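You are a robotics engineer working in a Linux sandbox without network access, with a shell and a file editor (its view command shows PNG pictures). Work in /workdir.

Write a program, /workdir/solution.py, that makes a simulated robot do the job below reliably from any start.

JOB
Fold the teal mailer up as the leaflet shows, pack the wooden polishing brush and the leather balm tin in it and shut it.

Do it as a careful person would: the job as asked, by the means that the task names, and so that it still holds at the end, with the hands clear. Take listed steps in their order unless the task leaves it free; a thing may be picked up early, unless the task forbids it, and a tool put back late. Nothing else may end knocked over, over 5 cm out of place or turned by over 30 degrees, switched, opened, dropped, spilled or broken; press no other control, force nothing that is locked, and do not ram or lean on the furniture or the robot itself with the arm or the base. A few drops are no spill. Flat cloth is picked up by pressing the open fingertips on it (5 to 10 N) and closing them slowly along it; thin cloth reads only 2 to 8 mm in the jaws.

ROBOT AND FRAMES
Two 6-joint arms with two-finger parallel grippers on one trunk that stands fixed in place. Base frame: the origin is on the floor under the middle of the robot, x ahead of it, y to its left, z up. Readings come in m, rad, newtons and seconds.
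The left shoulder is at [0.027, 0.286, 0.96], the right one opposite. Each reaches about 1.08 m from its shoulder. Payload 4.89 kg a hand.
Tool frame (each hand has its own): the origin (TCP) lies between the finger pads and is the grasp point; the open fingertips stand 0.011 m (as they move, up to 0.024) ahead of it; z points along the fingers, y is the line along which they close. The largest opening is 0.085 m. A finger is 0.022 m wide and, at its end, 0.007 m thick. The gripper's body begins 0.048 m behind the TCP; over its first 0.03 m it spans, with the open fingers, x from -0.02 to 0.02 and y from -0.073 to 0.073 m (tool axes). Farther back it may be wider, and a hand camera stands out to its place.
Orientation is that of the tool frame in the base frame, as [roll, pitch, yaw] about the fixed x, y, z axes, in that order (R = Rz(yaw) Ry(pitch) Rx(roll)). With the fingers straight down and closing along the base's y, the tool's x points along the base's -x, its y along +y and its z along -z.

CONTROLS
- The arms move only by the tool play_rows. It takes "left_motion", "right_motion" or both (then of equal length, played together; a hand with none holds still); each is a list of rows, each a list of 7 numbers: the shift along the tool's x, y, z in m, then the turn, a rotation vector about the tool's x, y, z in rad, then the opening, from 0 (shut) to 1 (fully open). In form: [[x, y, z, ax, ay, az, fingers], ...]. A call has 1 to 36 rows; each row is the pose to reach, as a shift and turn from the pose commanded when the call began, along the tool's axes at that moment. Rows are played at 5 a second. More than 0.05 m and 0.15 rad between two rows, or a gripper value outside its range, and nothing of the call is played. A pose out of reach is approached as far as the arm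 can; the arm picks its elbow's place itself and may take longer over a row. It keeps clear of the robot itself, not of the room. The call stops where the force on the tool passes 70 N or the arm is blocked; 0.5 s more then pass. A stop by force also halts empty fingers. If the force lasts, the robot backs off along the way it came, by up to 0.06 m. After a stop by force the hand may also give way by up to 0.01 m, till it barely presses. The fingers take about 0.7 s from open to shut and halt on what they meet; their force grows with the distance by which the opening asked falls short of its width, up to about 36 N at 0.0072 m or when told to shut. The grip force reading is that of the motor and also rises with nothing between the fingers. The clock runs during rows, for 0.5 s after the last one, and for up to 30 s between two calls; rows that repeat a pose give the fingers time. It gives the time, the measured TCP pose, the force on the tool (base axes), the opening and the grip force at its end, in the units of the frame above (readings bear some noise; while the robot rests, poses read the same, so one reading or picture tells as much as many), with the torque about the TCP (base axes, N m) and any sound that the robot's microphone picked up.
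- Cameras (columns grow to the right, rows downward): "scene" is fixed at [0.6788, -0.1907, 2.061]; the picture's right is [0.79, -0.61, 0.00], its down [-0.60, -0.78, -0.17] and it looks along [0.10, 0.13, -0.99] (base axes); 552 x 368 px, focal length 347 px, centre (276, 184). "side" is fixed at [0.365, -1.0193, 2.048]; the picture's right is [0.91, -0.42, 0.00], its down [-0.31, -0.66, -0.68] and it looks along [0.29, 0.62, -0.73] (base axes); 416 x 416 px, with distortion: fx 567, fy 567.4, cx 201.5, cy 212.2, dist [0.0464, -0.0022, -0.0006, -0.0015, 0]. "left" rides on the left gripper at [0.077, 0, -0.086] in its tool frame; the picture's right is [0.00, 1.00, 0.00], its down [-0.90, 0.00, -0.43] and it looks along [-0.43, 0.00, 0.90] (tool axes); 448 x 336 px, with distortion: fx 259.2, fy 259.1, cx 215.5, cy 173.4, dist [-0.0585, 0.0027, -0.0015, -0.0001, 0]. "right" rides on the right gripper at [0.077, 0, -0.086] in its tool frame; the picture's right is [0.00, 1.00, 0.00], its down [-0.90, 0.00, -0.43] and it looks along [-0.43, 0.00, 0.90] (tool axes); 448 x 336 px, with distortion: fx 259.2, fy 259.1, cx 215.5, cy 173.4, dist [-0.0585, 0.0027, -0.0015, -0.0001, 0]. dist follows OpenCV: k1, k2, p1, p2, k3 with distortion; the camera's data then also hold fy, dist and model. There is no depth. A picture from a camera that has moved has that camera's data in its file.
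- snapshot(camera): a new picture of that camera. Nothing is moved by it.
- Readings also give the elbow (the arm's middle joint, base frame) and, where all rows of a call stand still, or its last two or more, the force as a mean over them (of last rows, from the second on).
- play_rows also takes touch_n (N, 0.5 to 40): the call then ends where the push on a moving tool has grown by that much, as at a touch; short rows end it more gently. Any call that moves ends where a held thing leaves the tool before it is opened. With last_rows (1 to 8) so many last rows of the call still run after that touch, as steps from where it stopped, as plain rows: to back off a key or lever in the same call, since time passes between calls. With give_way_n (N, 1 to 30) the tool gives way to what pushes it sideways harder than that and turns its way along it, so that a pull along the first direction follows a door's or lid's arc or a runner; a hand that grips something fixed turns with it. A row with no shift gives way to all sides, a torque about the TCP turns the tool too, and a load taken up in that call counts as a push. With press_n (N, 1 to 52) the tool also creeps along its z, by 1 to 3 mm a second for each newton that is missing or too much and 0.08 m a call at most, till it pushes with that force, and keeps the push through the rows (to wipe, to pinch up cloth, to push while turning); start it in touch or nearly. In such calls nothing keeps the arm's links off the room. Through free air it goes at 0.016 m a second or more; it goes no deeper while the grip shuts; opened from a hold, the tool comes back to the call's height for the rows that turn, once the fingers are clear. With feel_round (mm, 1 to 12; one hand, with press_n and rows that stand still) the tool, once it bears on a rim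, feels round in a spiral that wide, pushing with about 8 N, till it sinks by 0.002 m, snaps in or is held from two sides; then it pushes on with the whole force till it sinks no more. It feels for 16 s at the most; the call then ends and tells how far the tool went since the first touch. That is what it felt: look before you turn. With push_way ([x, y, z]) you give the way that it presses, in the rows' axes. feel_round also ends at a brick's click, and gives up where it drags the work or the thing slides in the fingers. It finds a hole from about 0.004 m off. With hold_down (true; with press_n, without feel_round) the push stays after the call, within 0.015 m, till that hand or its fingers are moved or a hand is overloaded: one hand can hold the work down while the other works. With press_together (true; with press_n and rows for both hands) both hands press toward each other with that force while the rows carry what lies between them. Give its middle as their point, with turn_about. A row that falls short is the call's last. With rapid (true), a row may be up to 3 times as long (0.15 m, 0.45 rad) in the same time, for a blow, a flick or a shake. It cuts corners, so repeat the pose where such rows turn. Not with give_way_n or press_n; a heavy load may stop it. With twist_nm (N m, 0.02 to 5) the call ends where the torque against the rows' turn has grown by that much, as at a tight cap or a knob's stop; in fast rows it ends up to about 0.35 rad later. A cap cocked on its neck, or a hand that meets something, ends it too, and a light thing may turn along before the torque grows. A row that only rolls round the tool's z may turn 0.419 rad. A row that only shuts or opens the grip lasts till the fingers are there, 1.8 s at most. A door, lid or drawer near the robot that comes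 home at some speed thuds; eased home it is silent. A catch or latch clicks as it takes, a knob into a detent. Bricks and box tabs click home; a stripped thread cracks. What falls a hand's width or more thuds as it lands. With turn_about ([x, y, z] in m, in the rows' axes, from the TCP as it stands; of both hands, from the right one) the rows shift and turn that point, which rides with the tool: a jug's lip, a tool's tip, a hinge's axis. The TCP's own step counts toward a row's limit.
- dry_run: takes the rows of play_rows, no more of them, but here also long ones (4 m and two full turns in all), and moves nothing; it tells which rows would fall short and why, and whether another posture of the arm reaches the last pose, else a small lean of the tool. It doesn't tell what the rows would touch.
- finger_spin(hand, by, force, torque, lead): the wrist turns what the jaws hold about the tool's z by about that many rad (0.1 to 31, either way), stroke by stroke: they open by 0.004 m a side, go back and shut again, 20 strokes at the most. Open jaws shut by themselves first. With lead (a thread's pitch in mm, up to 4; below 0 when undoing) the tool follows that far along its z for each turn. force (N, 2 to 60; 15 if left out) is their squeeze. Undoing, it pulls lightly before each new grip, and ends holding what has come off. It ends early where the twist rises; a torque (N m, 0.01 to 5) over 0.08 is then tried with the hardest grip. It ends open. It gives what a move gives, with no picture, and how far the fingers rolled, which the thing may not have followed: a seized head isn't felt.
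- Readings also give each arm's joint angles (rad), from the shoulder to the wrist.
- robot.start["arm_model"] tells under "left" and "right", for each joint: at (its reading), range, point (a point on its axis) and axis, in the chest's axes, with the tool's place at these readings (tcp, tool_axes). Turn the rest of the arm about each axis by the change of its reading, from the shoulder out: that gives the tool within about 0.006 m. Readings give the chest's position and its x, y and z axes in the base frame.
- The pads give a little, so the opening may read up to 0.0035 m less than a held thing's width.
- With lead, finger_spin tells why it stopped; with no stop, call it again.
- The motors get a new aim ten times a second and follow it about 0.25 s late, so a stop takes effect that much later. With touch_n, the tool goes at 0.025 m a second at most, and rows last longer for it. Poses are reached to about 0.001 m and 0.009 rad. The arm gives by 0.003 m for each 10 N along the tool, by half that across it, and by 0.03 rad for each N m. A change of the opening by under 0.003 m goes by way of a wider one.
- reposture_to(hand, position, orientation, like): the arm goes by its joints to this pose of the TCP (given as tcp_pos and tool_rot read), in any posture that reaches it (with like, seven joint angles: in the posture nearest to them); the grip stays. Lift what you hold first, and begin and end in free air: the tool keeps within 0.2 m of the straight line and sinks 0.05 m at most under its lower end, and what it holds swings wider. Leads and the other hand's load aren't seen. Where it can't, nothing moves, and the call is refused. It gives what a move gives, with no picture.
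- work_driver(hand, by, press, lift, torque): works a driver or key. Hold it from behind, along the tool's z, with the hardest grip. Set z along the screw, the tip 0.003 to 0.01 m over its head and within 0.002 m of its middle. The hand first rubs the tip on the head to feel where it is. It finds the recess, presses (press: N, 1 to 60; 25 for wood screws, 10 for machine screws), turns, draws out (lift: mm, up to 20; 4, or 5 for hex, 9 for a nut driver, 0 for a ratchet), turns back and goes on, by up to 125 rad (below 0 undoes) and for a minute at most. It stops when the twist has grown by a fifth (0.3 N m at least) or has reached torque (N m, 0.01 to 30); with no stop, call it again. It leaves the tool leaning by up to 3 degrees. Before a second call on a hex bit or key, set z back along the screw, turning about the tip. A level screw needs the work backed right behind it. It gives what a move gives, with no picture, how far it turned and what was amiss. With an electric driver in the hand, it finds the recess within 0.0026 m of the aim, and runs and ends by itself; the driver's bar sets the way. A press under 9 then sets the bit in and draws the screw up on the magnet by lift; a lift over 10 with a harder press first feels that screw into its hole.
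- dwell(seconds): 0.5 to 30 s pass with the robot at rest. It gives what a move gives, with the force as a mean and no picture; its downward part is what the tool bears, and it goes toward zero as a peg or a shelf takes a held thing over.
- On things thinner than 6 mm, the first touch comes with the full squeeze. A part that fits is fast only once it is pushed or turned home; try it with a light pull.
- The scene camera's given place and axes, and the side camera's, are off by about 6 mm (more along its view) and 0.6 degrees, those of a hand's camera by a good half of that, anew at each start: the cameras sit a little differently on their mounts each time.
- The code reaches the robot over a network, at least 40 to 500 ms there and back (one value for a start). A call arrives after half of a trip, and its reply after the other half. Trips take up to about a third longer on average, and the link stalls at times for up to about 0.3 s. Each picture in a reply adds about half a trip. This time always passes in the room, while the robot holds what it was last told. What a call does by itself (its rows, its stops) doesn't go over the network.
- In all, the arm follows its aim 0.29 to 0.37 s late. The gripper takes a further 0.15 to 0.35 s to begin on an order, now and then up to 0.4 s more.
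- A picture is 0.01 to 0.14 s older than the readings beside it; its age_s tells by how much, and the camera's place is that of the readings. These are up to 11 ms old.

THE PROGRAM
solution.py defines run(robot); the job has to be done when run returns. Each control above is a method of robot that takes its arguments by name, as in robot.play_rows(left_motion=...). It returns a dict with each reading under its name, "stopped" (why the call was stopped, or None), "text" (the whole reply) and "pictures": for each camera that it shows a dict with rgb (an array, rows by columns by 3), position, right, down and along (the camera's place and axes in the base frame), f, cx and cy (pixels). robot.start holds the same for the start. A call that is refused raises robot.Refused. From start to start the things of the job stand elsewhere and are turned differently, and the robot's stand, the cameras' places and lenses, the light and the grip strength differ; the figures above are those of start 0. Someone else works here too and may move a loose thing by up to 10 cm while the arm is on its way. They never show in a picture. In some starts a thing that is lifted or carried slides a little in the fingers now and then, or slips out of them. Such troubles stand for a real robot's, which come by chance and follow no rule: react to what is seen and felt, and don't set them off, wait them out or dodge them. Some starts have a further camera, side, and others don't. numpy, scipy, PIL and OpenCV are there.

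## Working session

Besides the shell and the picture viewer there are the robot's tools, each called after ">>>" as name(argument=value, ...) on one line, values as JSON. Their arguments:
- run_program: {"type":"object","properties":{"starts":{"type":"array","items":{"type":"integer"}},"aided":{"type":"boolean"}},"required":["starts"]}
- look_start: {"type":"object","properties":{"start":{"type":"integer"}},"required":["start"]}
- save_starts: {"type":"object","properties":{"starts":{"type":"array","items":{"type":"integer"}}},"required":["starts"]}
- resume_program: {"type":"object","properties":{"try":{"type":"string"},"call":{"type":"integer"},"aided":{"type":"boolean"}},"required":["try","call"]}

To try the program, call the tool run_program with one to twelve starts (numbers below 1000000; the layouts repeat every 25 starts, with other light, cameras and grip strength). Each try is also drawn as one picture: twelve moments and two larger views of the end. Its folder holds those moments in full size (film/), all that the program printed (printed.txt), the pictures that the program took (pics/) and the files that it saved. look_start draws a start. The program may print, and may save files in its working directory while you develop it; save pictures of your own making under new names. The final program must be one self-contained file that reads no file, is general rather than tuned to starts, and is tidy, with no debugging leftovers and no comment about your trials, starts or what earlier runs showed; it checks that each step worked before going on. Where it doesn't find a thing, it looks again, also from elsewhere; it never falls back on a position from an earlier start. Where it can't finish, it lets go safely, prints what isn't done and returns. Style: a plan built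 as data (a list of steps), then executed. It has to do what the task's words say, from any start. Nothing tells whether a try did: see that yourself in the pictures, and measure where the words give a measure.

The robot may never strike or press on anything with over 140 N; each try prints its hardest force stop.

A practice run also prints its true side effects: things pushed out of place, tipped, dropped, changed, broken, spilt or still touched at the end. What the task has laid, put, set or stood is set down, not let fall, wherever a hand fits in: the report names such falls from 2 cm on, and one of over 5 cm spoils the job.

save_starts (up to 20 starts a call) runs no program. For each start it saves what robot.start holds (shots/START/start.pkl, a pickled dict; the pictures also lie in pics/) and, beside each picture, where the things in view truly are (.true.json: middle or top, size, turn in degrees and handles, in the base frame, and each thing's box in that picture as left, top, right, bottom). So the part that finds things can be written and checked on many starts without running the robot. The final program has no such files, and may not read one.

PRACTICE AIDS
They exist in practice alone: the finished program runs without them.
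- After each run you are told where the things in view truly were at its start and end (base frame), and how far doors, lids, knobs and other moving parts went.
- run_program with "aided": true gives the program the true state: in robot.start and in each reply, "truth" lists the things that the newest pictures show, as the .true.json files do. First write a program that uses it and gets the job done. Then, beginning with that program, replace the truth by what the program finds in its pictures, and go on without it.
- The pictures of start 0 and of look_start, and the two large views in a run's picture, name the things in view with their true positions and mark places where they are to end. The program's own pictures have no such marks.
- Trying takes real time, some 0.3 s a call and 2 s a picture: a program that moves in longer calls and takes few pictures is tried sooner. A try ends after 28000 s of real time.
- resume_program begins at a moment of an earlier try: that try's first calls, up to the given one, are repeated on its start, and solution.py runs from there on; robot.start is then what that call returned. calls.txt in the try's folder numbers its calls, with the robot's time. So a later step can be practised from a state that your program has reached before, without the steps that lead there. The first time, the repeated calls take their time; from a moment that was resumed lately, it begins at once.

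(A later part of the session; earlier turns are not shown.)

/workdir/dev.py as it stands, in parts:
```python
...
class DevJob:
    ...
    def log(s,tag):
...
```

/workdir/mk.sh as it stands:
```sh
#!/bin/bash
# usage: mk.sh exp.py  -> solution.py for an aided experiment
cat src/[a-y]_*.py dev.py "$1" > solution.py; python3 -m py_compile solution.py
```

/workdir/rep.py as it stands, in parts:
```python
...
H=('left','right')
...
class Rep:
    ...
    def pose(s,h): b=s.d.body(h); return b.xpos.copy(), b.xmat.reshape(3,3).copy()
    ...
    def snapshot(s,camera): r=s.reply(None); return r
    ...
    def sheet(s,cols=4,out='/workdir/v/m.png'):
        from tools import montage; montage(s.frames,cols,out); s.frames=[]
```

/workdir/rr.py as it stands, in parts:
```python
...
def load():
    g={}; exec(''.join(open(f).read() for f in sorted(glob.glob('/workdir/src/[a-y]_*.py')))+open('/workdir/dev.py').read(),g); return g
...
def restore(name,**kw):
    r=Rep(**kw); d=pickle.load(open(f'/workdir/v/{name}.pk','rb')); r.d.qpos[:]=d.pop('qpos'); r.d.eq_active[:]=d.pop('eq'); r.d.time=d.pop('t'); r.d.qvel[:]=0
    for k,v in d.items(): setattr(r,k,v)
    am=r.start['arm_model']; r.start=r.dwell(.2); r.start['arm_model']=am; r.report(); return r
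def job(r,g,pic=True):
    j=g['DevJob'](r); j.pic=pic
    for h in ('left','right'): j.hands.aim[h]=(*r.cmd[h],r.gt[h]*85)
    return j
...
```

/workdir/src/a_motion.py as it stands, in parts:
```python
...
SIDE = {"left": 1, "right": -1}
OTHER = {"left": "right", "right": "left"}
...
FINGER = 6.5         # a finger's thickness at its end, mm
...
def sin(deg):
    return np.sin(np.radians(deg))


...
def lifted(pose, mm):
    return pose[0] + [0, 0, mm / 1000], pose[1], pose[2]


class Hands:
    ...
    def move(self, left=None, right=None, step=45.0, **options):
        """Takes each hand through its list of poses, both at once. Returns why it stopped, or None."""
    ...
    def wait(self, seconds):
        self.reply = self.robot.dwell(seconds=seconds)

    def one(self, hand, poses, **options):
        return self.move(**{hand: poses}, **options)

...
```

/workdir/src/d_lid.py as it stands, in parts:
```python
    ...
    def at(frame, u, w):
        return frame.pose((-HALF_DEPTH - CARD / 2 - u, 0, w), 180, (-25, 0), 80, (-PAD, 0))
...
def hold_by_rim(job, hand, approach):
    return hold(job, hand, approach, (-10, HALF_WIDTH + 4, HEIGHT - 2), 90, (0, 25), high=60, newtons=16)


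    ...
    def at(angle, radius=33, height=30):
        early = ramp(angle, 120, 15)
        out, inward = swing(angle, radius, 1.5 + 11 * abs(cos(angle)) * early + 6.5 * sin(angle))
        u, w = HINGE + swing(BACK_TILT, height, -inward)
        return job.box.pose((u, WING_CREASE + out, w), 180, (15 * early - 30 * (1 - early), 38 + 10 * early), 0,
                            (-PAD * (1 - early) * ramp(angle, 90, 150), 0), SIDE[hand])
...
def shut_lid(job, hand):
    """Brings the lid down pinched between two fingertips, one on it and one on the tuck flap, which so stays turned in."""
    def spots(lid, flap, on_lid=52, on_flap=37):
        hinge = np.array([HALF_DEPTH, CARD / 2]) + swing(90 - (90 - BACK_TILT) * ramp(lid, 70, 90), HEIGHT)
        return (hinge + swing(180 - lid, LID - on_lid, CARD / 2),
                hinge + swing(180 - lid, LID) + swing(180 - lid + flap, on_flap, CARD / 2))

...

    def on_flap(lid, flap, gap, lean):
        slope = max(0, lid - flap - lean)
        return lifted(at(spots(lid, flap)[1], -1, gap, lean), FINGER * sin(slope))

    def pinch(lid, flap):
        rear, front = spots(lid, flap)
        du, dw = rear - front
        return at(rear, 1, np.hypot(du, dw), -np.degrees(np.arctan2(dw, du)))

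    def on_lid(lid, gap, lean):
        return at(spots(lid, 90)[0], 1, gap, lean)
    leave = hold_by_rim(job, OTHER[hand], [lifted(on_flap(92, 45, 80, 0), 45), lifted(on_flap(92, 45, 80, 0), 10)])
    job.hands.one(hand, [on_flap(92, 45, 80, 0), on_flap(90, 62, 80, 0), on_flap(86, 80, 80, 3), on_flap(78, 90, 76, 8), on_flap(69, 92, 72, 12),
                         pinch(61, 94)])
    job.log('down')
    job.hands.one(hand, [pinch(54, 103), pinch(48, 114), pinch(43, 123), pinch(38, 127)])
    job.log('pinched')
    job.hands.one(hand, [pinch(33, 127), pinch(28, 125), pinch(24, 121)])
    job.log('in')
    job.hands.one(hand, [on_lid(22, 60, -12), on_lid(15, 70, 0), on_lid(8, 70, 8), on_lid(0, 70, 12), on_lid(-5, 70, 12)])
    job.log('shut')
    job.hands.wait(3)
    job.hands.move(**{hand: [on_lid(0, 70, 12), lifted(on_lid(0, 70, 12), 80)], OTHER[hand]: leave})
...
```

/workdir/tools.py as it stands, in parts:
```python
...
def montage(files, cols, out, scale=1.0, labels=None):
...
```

View /workdir/runs/026_start0/film.png

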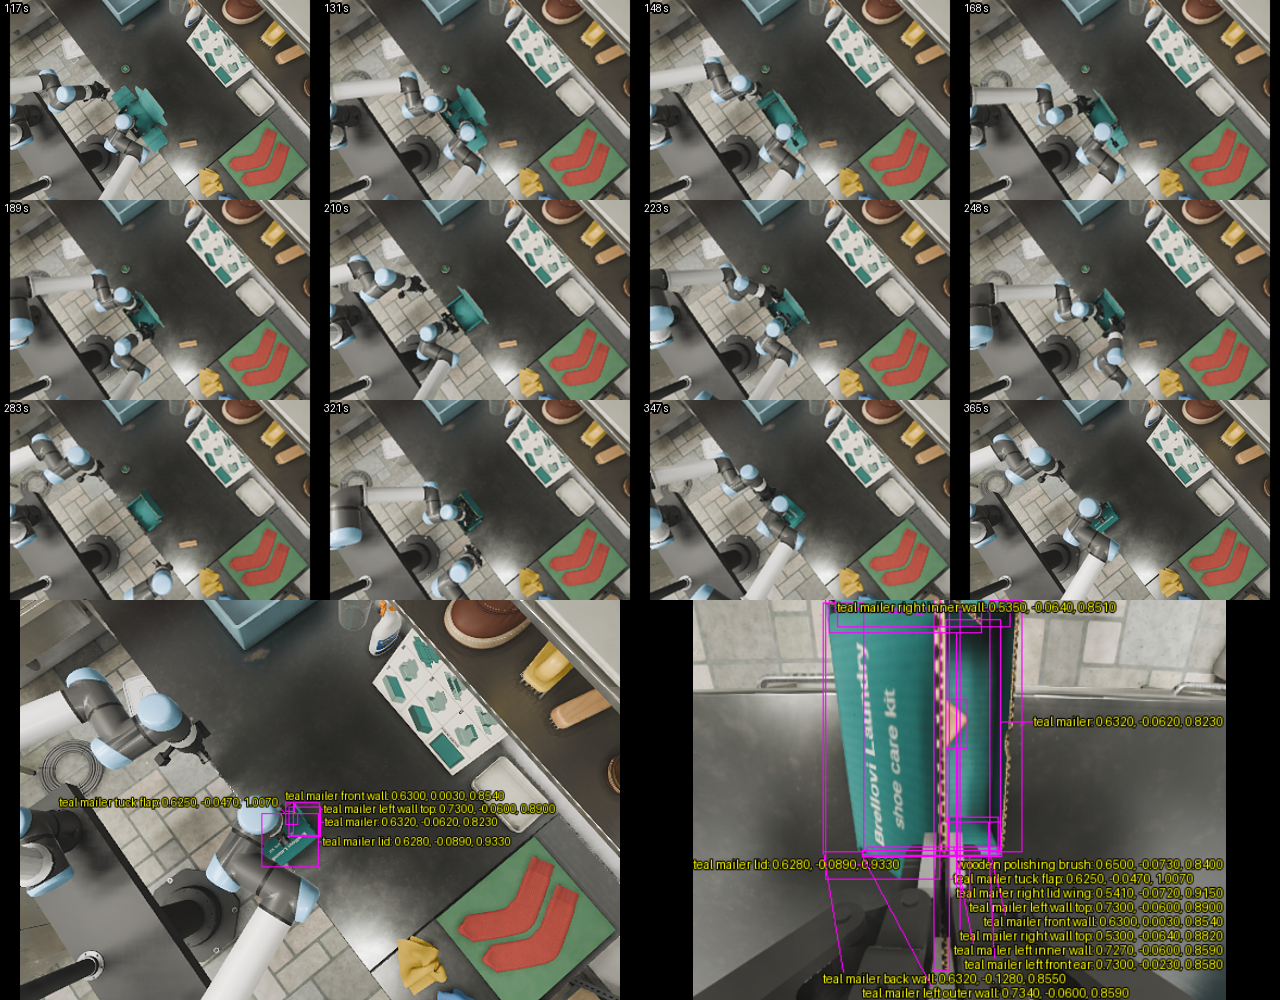

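```bash
cd /workdir && cat runs/026_start0/printed.txt | cut -c1-260; cat runs/026_start0/calls.txt | tail -40 | cut -c1-150; ls runs/026_start0/pics runs/026_start0/film; cat tools.py; cat t9.py; cat rr.py
```

```text
start t=279 ([0, 0, 1], 0, 0) F=88 B=85 T=45 lfe=90 lbe=90 lo=90 lt=92 rt=92 li=88 lw=102 rw=102 L [0, 0, 0] R [0, 0, -1] w 0 30 
   wooden polishing brush [  92. -319.   14.] -30.0 0
gripped t=290 ([0, 0, 1], 0, 0) lfe=90 rfe=90 rbe=90 lo=90 ro=90 lt=92 rt=92 ri=87 lw=102 rw=102 L [1, 0, 0] R [0, 1, 0] w 0 32 
over t=298 ([0, 0, 1], 0, 0) F=88 B=85 lfe=90 lbe=90 lo=90 ro=90 lt=92 rt=92 li=88 ri=87 lw=102 L [0, 0, 0] R [1, 0, 0] w 0 32 
down t=301 ([0, 0, 1], 0, 0) F=88 B=85 lfe=90 lbe=90 lo=90 ro=90 lt=92 rt=92 li=88 ri=87 lw=102 L [0, 1, 0] R [-1, 0, -1] w 0 32 stopped in row 8 (right hand): the force on the tool changed
open t=303 ([0, 0, 1], 0, 0) F=88 B=85 lfe=90 lbe=90 lo=90 ro=90 lt=92 rt=92 li=88 ri=87 lw=102 L [0, 0, 0] R [0, 0, 0] w 0 39 
out t=306 ([0, 0, 1], 0, 0) F=88 T=45 lfe=90 rfe=90 rbe=90 ro=90 lt=92 rt=92 ri=87 lw=102 rw=102 L [0, 0, 0] R [0, 0, -1] w 0 39 
   wooden polishing brush [ 2. 23. 17.] 52.0 0
   leather balm tin [ 85. 320.  12.] -4.0 0
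gripped t=314 ([0, 0, 1], 0, 0) lfe=90 rfe=90 lbe=90 rbe=90 lo=90 ro=90 lt=92 rt=92 li=88 ri=87 rw=102 L [1, 0, 0] R [0, 0, 0] w 54 39 
over t=321 ([0, 0, 1], 0, 0) F=88 B=85 rfe=90 lbe=90 rbe=90 ro=90 lt=92 rt=92 li=88 ri=87 rw=102 L [0, 0, -1] R [0, 0, -1] l[2, 1, 0] w 54 39 
down t=324 ([0, 0, 1], 0, 0) F=88 B=85 rfe=90 lbe=90 rbe=90 lo=90 ro=90 rt=92 li=88 ri=87 rw=102 L [0, 1, 0] R [0, 0, 0] w 54 39 stopped in row 8 (left hand): the force on the tool changed 
open t=326 ([0, 0, 1], 0, 0) F=88 B=85 rfe=90 lbe=90 rbe=90 lo=90 ro=90 rt=92 li=88 ri=87 rw=102 L [0, 0, 0] R [0, 0, 0] w 62 39 
out t=328 ([0, 0, 1], 0, 0) lfe=90 rfe=90 lbe=90 rbe=90 lo=90 ro=90 lt=92 rt=92 li=88 ri=87 lw=102 rw=102 L [1, -1, 0] R [0, 1, 1] w 62 39 
   leather balm tin [ 23. -36.  15.] -39.0 0
packed! t=328 ([0, 0, 1], 0, 0) F=88 lfe=90 rfe=90 lbe=90 rbe=90 lo=90 ro=90 lt=92 rt=92 li=88 ri=87 lw=102 rw=102 L [1, -1, 0] R [0, 1, 1] w 62 39 
down t=339 ([0, 0, 2], 0, 0) F=88 B=85 Lid=35 T=-12 lfe=90 lbe=90 lo=90 lt=91 rt=92 li=88 lw=102 rw=102 L [2, 0, 14] R [-18, -3, 39] l[1, 1, 7] r[-5, 1, 16] w 0 73 
pinched t=342 ([18, 0, 3], 8, 1) F=88 B=85 Lid=70 T=-54 lfe=90 lbe=90 lo=90 lt=91 rt=92 li=88 lw=102 rw=102 L [3, 3, 13] R [-3, -4, 5] l[1, 1, 5] w 0 44 
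in t=344 ([18, 0, 5], 8, 2) F=88 Lid=81 T=-48 lfe=90 rfe=90 lbe=90 lo=90 lt=91 rt=92 li=88 lw=102 rw=102 L [2, 6, 13] R [-2, -6, 3] l[2, 2, 6] r[-2, 1, 1] w 0 49 
shut t=346 ([18, 0, 1], 8, 0) F=88 Lid=97 T=-61 lfe=90 rfe=90 lbe=90 lo=90 lt=91 rt=92 li=88 lw=102 rw=102 L [3, 2, 13] R [-1, 1, 3] l[2, 1, 6] r[-2, 0, 1] w 0 71 
rel t=352 ([25, -1, 1], 7, 0) F=88 Lid=60 T=-22 lfe=90 rfe=90 lbe=90 lo=90 lt=91 rt=92 li=88 lw=102 rw=102 L [0, 0, -1] R [1, 0, 0] r[-2, 0, 0] w 0 70 
end! t=362 ([-41, -14, 3], -90, 2) F=88 B=86 Lid=45 T=-40 lfe=90 rfe=90 lbe=90 lo=90 ro=90 lt=91 rt=92 li=89 lw=101 rw=101 L [0, 0, 0] R [0, 0, 0] w 0 3 
86 258.4 s play_rows
87 260.2 s play_rows
88 265.9 s play_rows
89 267.8 s play_rows
90 270.5 s play_rows
91 273.9 s play_rows
92 277.0 s play_rows
93 279.2 s play_rows
94 282.9 s play_rows
95 285.6 s play_rows
96 287.4 s play_rows
97 289.6 s play_rows
98 291.1 s play_rows
99 298.0 s play_rows
100 300.7 s play_rows
101 302.8 s play_rows
102 306.0 s play_rows
103 309.5 s play_rows
104 311.2 s play_rows
105 313.6 s play_rows
106 315.0 s play_rows
107 320.9 s play_rows
108 323.5 s play_rows
109 325.5 s play_rows
110 328.5 s play_rows
111 329.0 s snapshot
112 329.9 s snapshot
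113 334.6 s play_rows
114 336.4 s play_rows
115 339.1 s play_rows
116 341.5 s play_rows
117 343.9 s play_rows
118 346.5 s play_rows
119 350.5 s dwell
120 352.3 s play_rows
121 355.9 s play_rows
122 362.1 s dwell
123 362.6 s snapshot
124 363.5 s snapshot
125 364.3 s snapshot
runs/026_start0/film:
00_117s.png
01_131s.png
02_148s.png
03_168s.png
04_189s.png
05_210s.png
06_223s.png
07_248s.png
08_283s.png
09_321s.png
10_347s.png
11_365s.png

runs/026_start0/pics:
148_scene.json
148_scene.png
149_side.json
149_side.png
161_scene.json
161_scene.png
162_side.json
162_side.png
163_right.json
163_right.png
import cv2, numpy as np, glob, sys
def montage(files, cols, out, scale=1.0, labels=None):
    ims=[cv2.imread(f) if isinstance(f,str) else f for f in files]
    ims=[cv2.resize(i,None,fx=scale,fy=scale,interpolation=cv2.INTER_CUBIC if scale>1 else cv2.INTER_AREA) for i in ims]
    h=max(i.shape[0] for i in ims); w=max(i.shape[1] for i in ims)
    rows=(len(ims)+cols-1)//cols
    M=np.zeros((rows*h,cols*w,3),np.uint8)
    for k,i in enumerate(ims):
        r,c=divmod(k,cols); M[r*h:r*h+i.shape[0],c*w:c*w+i.shape[1]]=i
        if labels: cv2.putText(M,str(labels[k]),(c*w+3,r*h+14),0,0.5,(0,255,255),1)
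    cv2.imwrite(out,M)
import json
def loadpic(f):
    c=json.load(open(f.replace('.png','.json'))); c['bgr']=cv2.imread(f); c['rgb']=c['bgr'][...,::-1]; return c
def project(c,P):
    P=np.asarray(P,float)-np.array(c['position'])
    z=P@np.array(c['along']); x=P@np.array(c['right'])/z; y=P@np.array(c['down'])/z
    if 'dist' in c:
        k1,k2,p1,p2,k3=c['dist']; r2=x*x+y*y; s=1+k1*r2+k2*r2**2+k3*r2**3
        x,y=x*s+2*p1*x*y+p2*(r2+2*x*x), y*s+p1*(r2+2*y*y)+2*p2*x*y
    return np.stack([c['cx']+c['f']*x,c['cy']+c.get('fy',c['f'])*y],-1)
from rr import *
import sys
g=load(); r=restore('W',muf=float(sys.argv[1]),mut=.35); j=job(r,g); H=j.hands; r.views=[(-.5,.25,.45)]; j.pic=True
r.q["right"]=np.array([.29,.76,0,.74,1.43,1.55,-1.28])
H.move(left=[j.box.pose((-60,300,200),180,(0,0))],right=[j.box.pose((-60,-300,200),180,(0,0))])
for it in (g['BRUSH'],g['TIN']):
    g['pick'](j,it,j.item(it)); g['put'](j,it); j.item(it); j.true_box()
save(r,'P')
r.frames=[r.frames[k] for k in (0,2,5,7)]
g['shut_lid'](j,'right')
r.sheet(3)
import glob,pickle,copy,numpy as np,mujoco
from rep import Rep
def load():
    g={}; exec(''.join(open(f).read() for f in sorted(glob.glob('/workdir/src/[a-y]_*.py')))+open('/workdir/dev.py').read(),g); return g
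def save(r,name):
    d={k:copy.deepcopy(getattr(r,k)) for k in ('mx','set','cmd','lag','g','gt','lock','q')}; d.update(qpos=r.d.qpos.copy(),eq=r.d.eq_active.copy(),t=r.d.time); pickle.dump(d,open(f'/workdir/v/{name}.pk','wb'))
def restore(name,**kw):
    r=Rep(**kw); d=pickle.load(open(f'/workdir/v/{name}.pk','rb')); r.d.qpos[:]=d.pop('qpos'); r.d.eq_active[:]=d.pop('eq'); r.d.time=d.pop('t'); r.d.qvel[:]=0
    for k,v in d.items(): setattr(r,k,v)
    am=r.start['arm_model']; r.start=r.dwell(.2); r.start['arm_model']=am; r.report(); return r
def job(r,g,pic=True):
    j=g['DevJob'](r); j.pic=pic
    for h in ('left','right'): j.hands.aim[h]=(*r.cmd[h],r.gt[h]*85)
    return j
def boxed(x=.624,y=-.04,yaw=0,**kw):
    r=Rep(box=(x,y,yaw),**kw)
    for n,(q,mx) in {'front wall':(89.5,136),'back wall':(88,136),'ear':(90,157),'outer':(90,96),'top':(90,94),'inner':(90,110)}.items():
        for i,k in enumerate(r.names):
            if n in k: r.d.qpos[r.qa[i]]=np.radians(q); r.mx[i]=np.radians(mx); r.set[i]=.58*np.radians(mx)
    r.d.eq_active[:]=1; r.lock={'left':True,'right':True}
    am=r.start['arm_model']; r.start=r.dwell(.5); r.start['arm_model']=am; r.report(); return r
```

```bash
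cd /workdir && cat rep.py
```

```text
"""My own rough model of the cell (measured dimensions), for designing motions."""
import numpy as np, mujoco, cv2, pickle, copy
from scipy.spatial.transform import Rotation as Rot
from kin import load
TZ=0.82
def sym(P): return P+[(u,-v) for u,v in P]
EAR=[(67,100),(67,155),(71,159.5),(109,159.5),(122,136),(124.5,100)]
WING=[(128,91.5),(130,100),(135,111.5),(150,128),(165,138),(182,146),(225,146),(243,91.5)]
def fl(P,su=1,sv=1): return [(u*su,v*sv) for u,v in P]
# name: parent, pivot(u,v), axis, polygon, crease length
PAN={'front wall':('base',(-63.5,0),(0,1,0),sym([(-63.5,100),(-127,100)]),200),
 'back wall':('base',(63.5,0),(0,-1,0),sym([(63.5,100),(126.5,100)]),200),
 'lid':('back wall',(126.5,0),(0,-1,0),sym([(126.5,91.5),(250.3,91.5)]),183),
 'tuck flap':('lid',(250.3,0),(0,-1,0),sym([(250.3,87.5),(290,87.5),(302,82),(307.5,70)]),175)}
for n,s in (('left',1),('right',-1)):
    PAN[n+' front ear']=('front wall',(-96,99.9*s),(s,0,0),fl(EAR,-1,s),58)
    PAN[n+' back ear']=('back wall',(96,99.9*s),(s,0,0),fl(EAR,1,s),58)
    PAN[n+' lid wing']=('lid',(187,91.5*s),(s,0,0),fl(WING,1,s),115)
    PAN[n+' outer wall']=('base',(0,103.3*s),(s,0,0),fl([(-65,103.3),(65,103.3),(65,166.2),(-65,166.2)],1,s),130)
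    PAN[n+' wall top']=(n+' outer wall',(0,166.2*s),(s,0,0),fl([(-61,166.2),(61,166.2),(61,172.9),(-61,172.9)],1,s),122)
    PAN[n+' inner wall']=(n+' wall top',(0,172.9*s),(s,0,0),fl([(-61,172.9),(61,172.9),(58,233.3),(-58,233.3)],1,s),122)
def S(a): return ' '.join(f'{x:.6g}' for x in np.ravel(a))
def build(box,brush,tin,muf,mut,muc):
    meshes=[]
    def mesh(V): meshes.append(f'<mesh name="m{len(meshes)}" vertex="{S(np.array(V)/1000)}"/>'); return f'm{len(meshes)-1}'
    def body(n):
        par,pv,ax,P,L=PAN[n]; pp=(0,0) if par=='base' else PAN[par][1]
        m=mesh([(u-pv[0],v-pv[1],z) for u,v in P for z in (-1.45,1.45)])
        x=f'<body name="{n}" pos="{S(np.r_[np.subtract(pv,pp),0]/1000)}"><joint name="{n}" axis="{S(ax)}" range="-1.5 {2.2 if 'inner' in n or 'top' in n else 3.05}" armature="{L*2e-7}" damping="{L*1.5e-5}"/><geom name="{n}" class="card" type="mesh" mesh="{m}"/>'
        return x+''.join(body(k) for k in PAN if PAN[k][0]==n)+'</body>'
    def hand(h):
        x=f'<body name="{h}_t" mocap="true"><site name="{h}_t"/></body><body name="{h}" gravcomp="1"><joint type="free" name="{h}" /><inertial pos="0 0 0" mass="2" diaginertia=".01 .01 .01"/><site name="{h}"/>'
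        m=mesh([(a*x_,b*y_,z) for x_,y_,z in ((11,15,-48),(20,42,-85),(30,37,-100)) for a in (1,-1) for b in (1,-1)])
        x+=f'<body name="{h}b"><geom mass="1e-6" name="{h} palm" class="h" type="mesh" mesh="{m}"/><geom mass="1e-6" name="{h} wrist" class="h" type="cylinder" size=".038 .1" pos="0 0 -.2"/>'
        x+=f'<geom mass="1e-6" name="{h} camera" class="h" type="box" size=".014 .018 .014" pos=".083 0 -.097" euler="0 -0.44 0"/><geom mass="1e-6" name="{h} bracket" class="h" type="capsule" size=".006" fromto=".035 0 -.12 .075 0 -.102"/><geom mass="1e-6" name="{h} block" class="h" type="box" size=".012 .018 .019" pos="-.044 0 -.099"/></body>'
        for s in (1,-1):
            m=mesh([(a*w,s*y,z) for y,z,w in ((-1,38.4,7.5),(5.5,38.4,7.5),(5.5,6,13.5),(24,-4,13.5),(18,-12,13.5),(-6,-5,13.5),(-1,7,13.5)) for a in (1,-1)])
            x+=f'<body name="{h}{s}" gravcomp="1"><joint name="{h}{s}y" type="slide" axis="0 {s} 0" armature=".5"/><joint name="{h}{s}z" type="slide" axis="0 0 1" armature=".5"/><geom mass=".05" name="{h} pad{s}" class="h" rgba=".7 .7 .7 1" type="box" size=".011 .0034 .01875" pos="0 {s*-.0041} .02565"/><geom mass=".05" name="{h} foll{s}" class="h" type="mesh" mesh="{m}"/></body>'
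            for nm,py,pz,sz,ps in (('link',13.2,-77.5,'.0195 .0055 .03','0 0 .028'),('coup',0,0,'.013 .006 .03','0 0 .025')):
                x+=f'<body name="{h}{s}{nm}" pos="0 {s*py/1000} {pz/1000}"><geom name="{h} {nm}{s}" class="h" type="box" size="{sz}" pos="{ps}" mass="1e-6"/></body>'
        x+='</body>'
        for i in range(4): x+=f'<body name="{h}a{i}" mocap="true"><geom name="{h} arm{i}" type="capsule" size="{[.055,.04,.04,.04][i]} {[.21,.196,.085,.07][i]}" contype="0" conaffinity="0" group="1" rgba=".6 .7 .8 1"/></body>'
        return x
    act=''
    for h in ('left','right'):
        for i,(k,c) in enumerate(((3000,160),(3000,160),(2200,130),(33,1.1),(33,1.1),(33,1.1))):
            act+=f'<position name="{h}{i}" site="{h}" refsite="{h}_t" gear="{S(np.eye(6)[i])}" kp="{k}" kv="{c}"/>'
        for s in (1,-1): act+=f'<position name="{h}{s}y" joint="{h}{s}y" kp="10000" kv="120" forcerange="-36 36"/><position name="{h}{s}z" joint="{h}{s}z" kp="40000" kv="250"/>'
    q=lambda a:S([np.cos(a/2),0,0,np.sin(a/2)])
    W=f'''<geom name="table" type="box" size=".4 .9 .02" pos="0.992 0 {TZ-.02}" rgba=".3 .3 .3 1" friction="{mut}" priority="1" contype="7" conaffinity="7"/><geom type="plane" size="3 3 1" rgba=".6 .55 .5 1"/>
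<body name="base" pos="{box[0]} {box[1]} {TZ+.0015}" quat="{q(box[2])}"><freejoint name="base"/><geom name="base" class="card" type="box" size=".0635 .1033 .00145"/>{''.join(body(k) for k in PAN if PAN[k][0]=='base')}</body>
<body name="brush" pos="{brush[0]} {brush[1]} {TZ+.0146}" quat="{q(brush[2])}"><freejoint name="brush"/><geom name="brush" type="box" size=".055 .016 .0145" mass=".05" rgba=".8 .55 .3 1"/></body>
<body name="tin" pos="{tin[0]} {tin[1]} {TZ+.0121}"><freejoint name="tin"/><geom name="tin" type="cylinder" size=".027 .012" mass=".06" rgba=".1 .4 .15 1"/></body>{hand('left')}{hand('right')}'''
    eq=''.join(f'<connect name="{n}" body1="{n} inner wall" body2="base" anchor="0 {s*.0604} 0" active="false" solref=".01 1"/>' for n,s in (('left',1),('right',-1)))
    ex=''.join(f'<exclude body1="{h}1" body2="{h}-1"/>' for h in ('left','right'))
    return f'''<mujoco><compiler angle="radian"/><option timestep="0.001" integrator="implicitfast" cone="elliptic" impratio="10"/>
<default><geom solref=".004 1" solimp=".95 .99 .001" friction="{muc}"/><default class="card"><geom density="170" rgba=".2 .65 .6 1"/></default><default class="h"><geom rgba=".25 .25 .3 1" friction="{muf}" priority="2"/></default></default>
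<asset>{''.join(meshes)}</asset><worldbody>{W}</worldbody><equality>{eq}</equality><contact>{ex}</contact><actuator>{act}</actuator></mujoco>'''
H=('left','right')
class Refused(Exception): pass
class Rep:
    Refused=Refused
    def __init__(s,box=(0.689,-0.041,0.035),brush=(0.834,-0.378,0),tin=(0.765,0.296),muf=0.7,mut=0.4,muc=0.4,plateau=1.0,verbose=True):
        s.m=m=mujoco.MjModel.from_xml_string(build(box,brush,tin,muf,mut,muc)); s.d=d=mujoco.MjData(m)
        s.arm=load(); s.q={h:s.arm[h].at.copy() for h in H}; s.plateau=plateau; s.verbose=verbose
        s.names=list(PAN); s.j=np.array([m.joint(n).id for n in PAN]); s.qa=m.jnt_qposadr[s.j]; s.L=np.array([PAN[n][4] for n in PAN])/1000
        s.mx=np.zeros(len(PAN)); s.set=np.zeros(len(PAN)); s.cmd={}; s.lag={}; s.g={}; s.gt={}; s.hold={h:None for h in H}; s.frames=[]; s.rec=None; s.lock={h:False for h in H}
        for i,n in enumerate(('left','right')): m.eq_data[i,3:6]=[0,(.0966,-.0966)[i],.0025]
        for h,p in (('left',[0.55,0.2,1.1]),('right',[0.55,-0.25,1.1])):
            R=np.diag([-1.,1,-1]); s.cmd[h]=(np.array(p),R); s.lag[h]=(np.array(p),Rot.from_matrix(R)); s.g[h]=s.gt[h]=1.0
            a=m.joint(h).qposadr[0]; d.qpos[a:a+7]=np.r_[p,0,0,1,0]
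            for k in (1,-1): d.joint(f'{h}{k}y').qpos=.05; d.joint(f'{h}{k}z').qpos=-.0334
        s.stat={}; s.warn=set(); s.tick({h:s.cmd[h] for h in H}); s.start=s.reply(None); s.start['arm_model']=pickle.load(open('/workdir/shots/0/start.pkl','rb'))['arm_model']
    def force(s,h):
        a=s.m.actuator(h+'0').id; return -s.lag[h][1].as_matrix()@s.d.actuator_force[a:a+3]
    def pose(s,h): b=s.d.body(h); return b.xpos.copy(), b.xmat.reshape(3,3).copy()
    def tick(s,aim,dt=0.01):
        m,d=s.m,s.d
        for h in H:
            p,R=aim[h]; p0,r0=s.lag[h]; k=dt/0.1
            s.lag[h]=(p0+(p-p0)*k, r0*Rot.from_rotvec((r0.inv()*Rot.from_matrix(R)).as_rotvec()*k))
            i=m.body(h+'_t').mocapid[0]; d.mocap_pos[i]=s.lag[h][0]; d.mocap_quat[i]=s.lag[h][1].as_quat(scalar_first=True)
            s.g[h]+=np.clip(s.gt[h]-s.g[h],-dt/0.7,dt/0.7)
            for k in (1,-1):
                y=d.joint(f'{h}{k}y').qpos[0]; Ly=np.clip(y-.0132,-.01,.038); z=-.0775+np.sqrt(.0575**2-Ly**2)
                d.actuator(f'{h}{k}y').ctrl=.0075+s.g[h]*.0425; d.actuator(f'{h}{k}z').ctrl=z
                a=np.arcsin(Ly/.0575); m.body(f'{h}{k}link').quat=[np.cos(a/2),-k*np.sin(a/2),0,0]
                th=.7-a-.13; e=np.array([.0306+.0318*np.cos(th),-.0835+.0318*np.sin(th)]); f=np.array([y+.018,z-.0065]); a=np.arctan2(*(f-e))
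                b=m.body(f'{h}{k}coup'); b.pos=[0,k*e[0],e[1]]; b.quat=[np.cos(a/2),-k*np.sin(a/2),0,0]
        q=d.qpos[s.qa]; s.mx=np.maximum(s.mx,q); s.set=np.maximum(s.set,0.53*(s.mx-np.radians(9))); s.set+=np.maximum(0,.59*q*(q>.3)-s.set)*dt/2.5; rest=s.set
        m.qpos_spring[s.qa]=rest; m.jnt_stiffness[s.j]=s.L*np.minimum(3.8,s.plateau/np.maximum(.47*s.mx+.08,1e-3))
        mujoco.mj_step(m,d,10)
        for i,h in enumerate(H):
            if not s.lock[h]:
                b=d.body(h+' inner wall'); c=d.body('base')
                e=c.xmat.reshape(3,3).T@(b.xpos+b.xmat.reshape(3,3)@m.eq_data[i,:3]-c.xpos)-m.eq_data[i,3:6]
                if np.linalg.norm(e)<.002: s.lock[h]=True; d.eq_active[i]=1; s.sound.append('click')
        n=round(d.time*100)
        if n%5==0:
            f=np.zeros(6); acc={}
            for i in range(d.ncon):
                c=d.contact[i]; a,b=m.geom(c.geom1).name,m.geom(c.geom2).name
                ha,hb=m.geom_priority[c.geom1]==2,m.geom_priority[c.geom2]==2
                if ha or hb:
                    if hb: a,b=b,a
                    mujoco.mj_contactForce(m,d,i,f); k=a.rstrip('-1')+'>'+b; acc[k]=acc.get(k,0)+f[0]
            for k,v in acc.items(): s.stat[k]=max(s.stat.get(k,0),v)
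        if n%20==0: s.arms()
        if s.rec and n%s.rec==0: s.keep()
    sound=[]
    def arms(s):
        seg={}
        for h in H:
            p,R=s.lag[h][0],s.lag[h][1].as_matrix(); q,e=s.arm[h].ik(p,R,s.q[h],it=12); s.q[h]=q
            if e>.002: s.warn.add(h+' out of reach')
            if abs(np.sin(q[5]))<.2: s.warn.add(h+' wrist singular')
            if q[3]<.25: s.warn.add(h+' stretched')
            _,_,P,A=s.arm[h].fk(q); o=P[3]-P[2]; o=A[2]*(o@A[2])
            u=(P[4]-P[3])/np.linalg.norm(P[4]-P[3]); w=(P[5]-P[4])/np.linalg.norm(P[5]-P[4])
            seg[h]=[(P[1],P[2],.055),(P[2]+o,P[3],.04),(P[3]-u*.03,P[4]+u*.01,.04),(P[4]-w*.04,P[5],.04),(P[5]-R[:,2]*.02,p-R[:,2]*.12,.04),(p-R[:,2]*.06+R[:,1]*.045,p-R[:,2]*.06-R[:,1]*.045,.025),(p-R[:,2]*.06,p,.02),(p+R@[.083,0,-.097],p+R@[.04,0,-.12],.02)]
            for i in range(4):
                a,b,_=seg[h][i]; k=s.m.body(f'{h}a{i}').mocapid[0]; s.d.mocap_pos[k]=(a+b)/2; qq=np.zeros(4); mujoco.mju_quatZ2Vec(qq,b-a); s.d.mocap_quat[k]=qq
                if min(a[2],b[2])-.045<TZ and max(a[0],b[0])>.55: s.warn.add(f'{h} arm{i} near table')
        t=np.linspace(0,1,12)[:,None]
        pts={h:(np.concatenate([a+(b-a)*t for a,b,r in seg[h]]),np.repeat([r for a,b,r in seg[h]],12)) for h in H}
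        Dm=np.linalg.norm(pts['left'][0][:,None]-pts['right'][0][None],axis=2)-pts['left'][1][:,None]-pts['right'][1][None]
        s.gap=min(getattr(s,'gap',9),Dm.min())
    def play_rows(s,left_motion=None,right_motion=None,touch_n=None,press_n=None,push_way=(0,0,1),hold_down=False,**kw):
        M={h:np.array(r,float) for h,r in zip(H,(left_motion,right_motion)) if r is not None}; c0=dict(s.cmd); s.sound=[]; stopped=None
        dur=np.full(len(next(iter(M.values()))),0.2); assert len(dur)<=36
        for h,r in M.items():
            s.hold[h]=None; r=M[h]=np.r_[[np.r_[np.zeros(6),s.gt[h]]],r]; dp=np.linalg.norm(np.diff(r[:,:3],axis=0),axis=1)
            rv=(Rot.from_rotvec(r[:-1,3:6]).inv()*Rot.from_rotvec(r[1:,3:6])).as_rotvec(); da=np.linalg.norm(rv,axis=1); roll=np.linalg.norm(rv[:,:2],axis=1)<1e-3
            k=3 if kw.get('rapid') else 1
            if dp.max()>.05*k+1e-9 or (da>np.where(roll,.419,.15*k)).any(): raise Refused(f'row too long {dp.max()} {da.max()}')
            if touch_n: dur=np.maximum(dur,dp/.025)
            dur=np.where((dp<1e-6)&(da<1e-6),np.maximum(dur,np.abs(np.diff(r[:,6]))*.7+.3*(np.diff(r[:,6])!=0)),dur)
        f0={h:s.force(h) for h in M}; creep={h:0. for h in M}; off={h:np.zeros(3) for h in M}
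        def creeping():
            for h in M if press_n else ():
                w=c0[h][1]@np.array(push_way,float); w/=np.linalg.norm(w); f=-s.force(h)@w
                off[h]=off[h]+w*np.clip((press_n-f)*.0012,-.02,.02)*.01
        for i,T in enumerate(dur):
            n=int(round(T/.01))
            for k in range(1,n+1):
                creeping()
                for h,r in M.items():
                    x=r[i]+(r[i+1]-r[i])*k/n; ra,rb=Rot.from_rotvec(r[i,3:6]),Rot.from_rotvec(r[i+1,3:6])
                    s.cmd[h]=(c0[h][0]+c0[h][1]@x[:3]+off[h],c0[h][1]@(ra*Rot.from_rotvec((ra.inv()*rb).as_rotvec()*k/n)).as_matrix()); s.gt[h]=r[i+1,6] if k>=15 or i and r[i,6]==r[i+1,6] else s.gt[h]
                s.tick(s.cmd)
                for h in M:
                    if np.linalg.norm(s.force(h))>70: stopped='force'
                    if touch_n and np.linalg.norm(s.force(h)-f0[h])>touch_n: stopped='the force on the tool changed by as much as was asked'
                if stopped: break
            if stopped:
                for h in M: s.cmd[h]=s.pose(h)
                break
        for k in range(65):
            if press_n and not stopped:
                o=dict(off); creeping()
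                for h in M: s.cmd[h]=(s.cmd[h][0]+off[h]-o[h],s.cmd[h][1])
            s.tick(s.cmd)
        return s.reply(stopped)
    def dwell(s,seconds):
        for k in range(int(seconds*100)): s.tick(s.cmd)
        return s.reply(None)
    def snapshot(s,camera): r=s.reply(None); return r
    def boxpose(s):
        b=s.d.body('base'); R=b.xmat.reshape(3,3); return b.xpos.copy(),np.arctan2(R[1,0],R[0,0]),np.degrees(np.arccos(min(1,R[2,2])))
    def reply(s,stopped):
        r={'stopped':stopped,'t':s.d.time,'text':' '.join(s.sound),'pictures':{}}
        for h in H:
            p,R=s.pose(h); r[h+'_tcp_pos']=p.tolist(); r[h+'_tool_rot']=Rot.from_matrix(R).as_euler('xyz').tolist(); r[h+'_contact_force']=s.force(h).round(1).tolist()
            r[h+'_width']=float(s.d.joint(h+'1y').qpos[0]+s.d.joint(h+'-1y').qpos[0]-.015); r[h+'_joint angles']=s.q[h].round(2).tolist(); r[h+'_grasp_force']=abs(float(s.d.actuator(h+'1y').force[0]))
        p,a,t=s.boxpose(); T=[dict(name='teal mailer',centre=p.round(4).tolist(),yaw=round(np.degrees(a)-90,1),tilt=round(t))]
        T+=[dict(name='teal mailer '+n,now=np.degrees(s.d.qpos[a])) for n,a in zip(PAN,s.qa)]
        for n,k,o in (('wooden polishing brush','brush',-90),('leather balm tin','tin',0)):
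            b=s.d.body(k); T.append(dict(name=n,centre=b.xpos.round(4).tolist(),yaw=np.degrees(np.arctan2(b.xmat[3],b.xmat[0]))+o))
        r['truth']=T; return r
    def report(s):
        t='   contacts '+', '.join(f'{k}:{v:.0f}' for k,v in s.stat.items() if v>.3)+f' | gap {getattr(s,"gap",9)*1000:.0f} '+' '.join(s.warn); s.stat={}; s.warn=set(); s.gap=9; return t
    def render(s,eye,at,W=330,Hh=270,f=520):
        m,d=s.m,s.d; mujoco.mj_forward(m,d); eye=np.array(eye,float); a=at-eye; a/=np.linalg.norm(a); r=np.cross(a,[0,0,1]); r/=np.linalg.norm(r); dn=np.cross(a,r)
        U,V=np.meshgrid(np.arange(W)-W/2,np.arange(Hh)-Hh/2); Dv=(a+U[...,None]*r/f+V[...,None]*dn/f).reshape(-1,3); Dv/=np.linalg.norm(Dv,axis=1)[:,None]
        g=np.zeros(len(Dv),np.int32); dist=np.zeros(len(Dv)); N=np.zeros(Dv.size)
        mujoco.mj_multiRay(m,d,eye,Dv.ravel(),np.array([1,s.showarms,0,0,0,0],np.uint8),1,-1,g,dist,N,len(Dv),1e6)
        N=N.reshape(-1,3); sh=.55+.3*np.abs(N@[.3,.5,.81])+.25*np.abs((N*Dv).sum(1)); im=(m.geom_rgba[g,:3]*sh[:,None]).reshape(Hh,W,3); g=g.reshape(Hh,W)
        e=(g!=np.roll(g,1,0))|(g!=np.roll(g,1,1)); im[e]*=.55
        return (np.clip(im[...,::-1],0,1)*255).astype(np.uint8)
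    showarms=0
    views=[(-.45,.45,.5)]
    def keep(s,tag=''):
        c=s.boxpose()[0]+[0,0,.06]
        for v in s.views:
            im=s.render(c+v,c).copy(); cv2.putText(im,f'{s.d.time:.1f} {tag}',(3,14),0,.45,(0,255,255),1); s.frames.append(im)
    def sheet(s,cols=4,out='/workdir/v/m.png'):
        from tools import montage; montage(s.frames,cols,out); s.frames=[]
```

```bash
cd /workdir && python3 -c "
from tools import *
a=cv2.imread('runs/026_start0/pics/149_side.png'); b=cv2.imread('runs/026_start0/pics/148_scene.png')[130:300,170:340]; c=cv2.imread('runs/026_start0/film/10_347s.png'); print(a.shape,c.shape)
montage([a,cv2.resize(b,(416,416),interpolation=cv2.INTER_CUBIC)],2,'v/a.png')"
```

```text
(416, 416, 3) (400, 640, 3)
```

View /workdir/v/a.png

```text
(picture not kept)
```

```bash
cd /workdir && cat > t10.py <<'E'
from rr import *
import sys
g=load(); r=restore('P',muf=float(sys.argv[1]),mut=.35); j=job(r,g); H=j.hands; r.views=[(-.12,.6,.2)]; j.pic=True
def setq(n,a,mx=None):
    i=r.names.index(n); r.d.qpos[r.qa[i]]=np.radians(a); r.set[i]=np.radians(a)
print({n:round(np.degrees(r.d.qpos[a])) for n,a in zip(r.names,r.qa)})
setq('lid',float(sys.argv[2])); setq('tuck flap',float(sys.argv[3])); r.mx[r.names.index('lid')]=0
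H.wait(.5); j.log('start')
g['shut_lid'](j,'right')
r.sheet(4)
E
time python3 t10.py .7 0 45 | cut -c1-250
```

```text
{'front wall': 85, 'back wall': 85, 'lid': 3, 'tuck flap': 44, 'left front ear': 89, 'left back ear': 89, 'left lid wing': 93, 'left outer wall': 89, 'left wall top': 85, 'left inner wall': 95, 'right front ear': 89, 'right back ear': 89, 'right lid 
start t=92 ([0, 0, 1], 0, 0) F=85 B=85 T=45 lfe=89 rfe=89 lbe=89 rbe=89 lo=89 ro=89 lt=85 rt=85 li=95 ri=95 lw=93 rw=93 L [0, 0, 0] R [0, 0, 0] w 61 39 
   contacts  | gap 299 
down t=99 ([0, 0, 1], 0, 0) F=85 B=91 Lid=26 T=92 lfe=91 rfe=89 lbe=91 rbe=89 lo=91 ro=90 lt=85 rt=85 li=95 ri=95 lw=93 rw=93 L [0, 3, 12] R [-1, 0, 7] l[0, 2, 6] r[0, 0, 3] w 0 64 
   contacts right pad>tuck flap:5, left pad>left wall top:14, right pad>lid:6 | gap 90 
pinched t=101 ([1, -1, 1], 0, 0) F=85 B=90 Lid=51 T=123 lfe=91 rfe=89 lbe=91 rbe=89 lo=91 ro=90 lt=85 rt=85 li=94 ri=95 lw=93 rw=93 L [0, 4, 12] R [-3, -1, 4] l[0, 2, 5] r[-1, 0, 2] w 0 45 
   contacts right pad>lid:8, right pad>tuck flap:6, left pad>left wall top:13 | gap 79 
in t=102 ([1, -1, 1], 0, 0) F=85 B=89 Lid=66 T=116 lfe=91 rfe=89 lbe=91 rbe=89 lo=91 ro=89 lt=85 rt=85 li=94 ri=95 lw=93 rw=93 L [0, 4, 11] R [-2, -1, 3] l[0, 2, 5] w 0 49 
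   contacts right pad>lid:5, right pad>tuck flap:5, left pad>left wall top:12 | gap 73 
shut t=104 ([1, -1, 1], 0, 0) F=85 B=91 Lid=91 T=88 lfe=91 rfe=89 lbe=91 rbe=89 lo=91 ro=90 lt=85 rt=85 li=95 ri=95 lw=93 rw=93 L [0, 4, 11] R [0, -1, 10] l[0, 2, 5] r[0, 0, 4] w 0 70 
   contacts right pad>lid:10, right pad>tuck flap:4, left pad>left wall top:12 | gap 72 
rel t=108 ([1, -2, 1], 0, 0) F=84 B=91 Lid=83 T=94 lfe=89 rfe=89 lbe=89 rbe=89 lo=90 ro=90 lt=85 rt=85 li=95 ri=95 lw=93 rw=93 L [0, 0, 0] R [0, 0, 0] w 0 70 
   contacts right pad>lid:10, left pad>left wall top:11 | gap 71 
real	0m8.927s
user	0m8.635s
sys	0m0.170s
```

View /workdir/v/m.png

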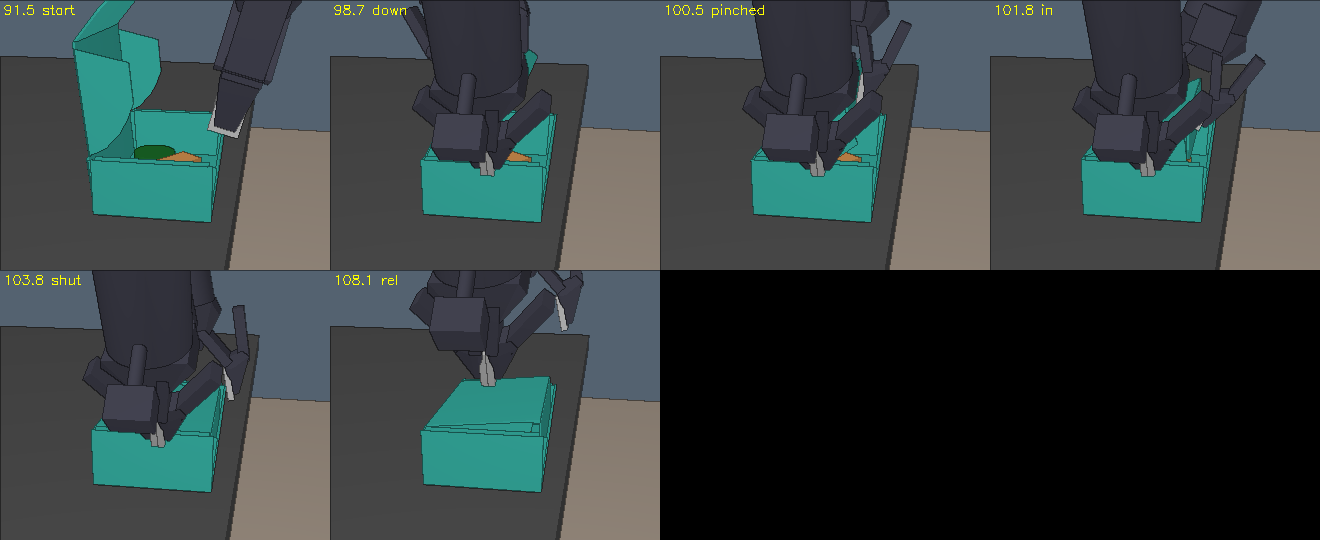

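```bash
cd /workdir && python3 - <<'E'
s=open('src/d_lid.py').read()
s=s.replace('''    def on_flap(lid, flap, gap, lean):
        slope = max(0, lid - flap - lean)
        return lifted(at(spots(lid, flap)[1], -1, gap, lean), FINGER * sin(slope))
''','''    def on_flap(lid, flap, radius, gap, lean):
        slope = max(0, lid - flap - lean)
        return lifted(at(spots(lid, flap, on_flap=radius)[1], -1, gap, lean), FINGER * sin(slope))
''')
s=s.replace('''    leave = hold_by_rim(job, OTHER[hand], [lifted(on_flap(92, 45, 80, 0), 45), lifted(on_flap(92, 45, 80, 0), 10)])
    job.hands.one(hand, [on_flap(92, 45, 80, 0), on_flap(90, 62, 80, 0), on_flap(86, 80, 80, 3), on_flap(78, 90, 76, 8), on_flap(69, 92, 72, 12),
                         pinch(61, 94)])
''','''    first = on_flap(94, 45, 26, 80, 0)
    leave = hold_by_rim(job, OTHER[hand], [job.box.pose((-20, 190, 290), 135, (0, 0), 80, side=SIDE[hand]), lifted(first, 60), lifted(first, 20)])
    job.log('above!')
    job.hands.one(hand, [first, on_flap(93, 62, 27, 80, 0), on_flap(88, 80, 31, 80, 3)])
    job.log('80!')
    job.hands.one(hand, [on_flap(79, 90, 35, 76, 8), on_flap(69, 92, 37, 72, 12), pinch(61, 94)])
''')
open('src/d_lid.py','w').write(s)
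E
python3 t10.py .7 0 45 | cut -c1-250
cat > e4.py <<'E'
def run(robot):
    j=DevJob(robot); H=j.hands; j.log('start')
    shut_lid(j,'right')
    H.move(left=[j.box.pose((-60,300,200),180,(0,0))],right=[lifted(H.aim['right'],60),j.box.pose((-60,-60,230),180,(0,0))])
    H.wait(5); j.log('end!'); robot.snapshot(camera='right')
E
./mk.sh e4.py
```

```text
{'front wall': 85, 'back wall': 85, 'lid': 3, 'tuck flap': 44, 'left front ear': 89, 'left back ear': 89, 'left lid wing': 93, 'left outer wall': 89, 'left wall top': 85, 'left inner wall': 95, 'right front ear': 89, 'right back ear': 89, 'right lid 
start t=92 ([0, 0, 1], 0, 0) F=85 B=85 T=45 lfe=89 rfe=89 lbe=89 rbe=89 lo=89 ro=89 lt=85 rt=85 li=95 ri=95 lw=93 rw=93 L [0, 0, 0] R [0, 0, 0] w 61 39 
   contacts  | gap 299 
above! t=97 ([0, 0, 1], 0, 0) F=85 B=85 T=45 lfe=90 rfe=89 lbe=90 rbe=89 lo=90 ro=89 lt=85 rt=85 li=95 ri=95 lw=93 rw=93 L [0, 1, 14] R [0, 0, 0] l[0, 1, 6] w 0 80 
   contacts left pad>left wall top:14 | gap 133 
80! t=98 ([0, 0, 1], 0, 0) F=85 B=87 Lid=7 T=73 lfe=91 rfe=89 lbe=91 rbe=89 lo=91 ro=89 lt=85 rt=85 li=95 ri=95 lw=93 rw=93 L [0, 2, 13] R [0, 0, 3] l[0, 1, 6] r[0, 0, 2] w 0 80 
   contacts left pad>left wall top:13, right foll>tuck flap:1, right pad>tuck flap:3 | gap 111 
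down t=99 ([0, 0, 1], 0, 0) F=85 B=88 Lid=36 T=81 lfe=91 rfe=89 lbe=91 rbe=89 lo=91 ro=89 lt=85 rt=85 li=95 ri=95 lw=93 rw=93 L [0, 4, 12] R [-2, -1, 4] l[0, 2, 5] r[-1, 0, 2] w 0 64 
   contacts right pad>tuck flap:6, left pad>left wall top:13 | gap 90 
pinched t=101 ([3, -1, 1], 1, 0) F=85 B=84 Lid=62 T=110 lfe=91 rfe=89 lbe=91 rbe=89 lo=91 ro=89 lt=84 rt=84 li=96 ri=95 lw=93 rw=93 L [1, 3, 11] R [-5, -2, 3] l[0, 2, 5] r[-2, -1, 2] w 0 45 
   contacts right pad>tuck flap:6, left pad>left wall top:12 | gap 79 
in t=102 ([4, -2, 1], 2, 0) F=85 B=84 Lid=75 T=101 lfe=91 rfe=89 lbe=91 rbe=90 lo=91 ro=89 lt=84 rt=84 li=95 ri=95 lw=93 rw=93 L [1, 3, 11] R [-4, -2, 2] l[0, 2, 5] r[-2, -1, 1] w 0 49 
   contacts right pad>tuck flap:6, left pad>left wall top:11 | gap 73 
shut t=104 ([4, -2, 1], 2, 0) F=84 B=88 Lid=94 T=85 lfe=91 rfe=89 lbe=91 rbe=89 lo=91 ro=89 lt=85 rt=85 li=95 ri=95 lw=93 rw=93 L [0, 4, 10] R [-1, -1, 10] l[0, 2, 5] r[0, 0, 4] w -0 70 
   contacts right pad>tuck flap:4, left pad>left wall top:11, right pad>lid:10 | gap 72 
rel t=109 ([4, -3, 1], 2, 0) F=85 B=88 Lid=94 T=85 lfe=89 rfe=89 lbe=89 rbe=89 lo=89 ro=89 lt=85 rt=85 li=95 ri=95 lw=93 rw=93 L [0, 0, 0] R [0, 0, 0] w 0 70 
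   contacts right pad>lid:10, left pad>left wall top:11 | gap 72 
```

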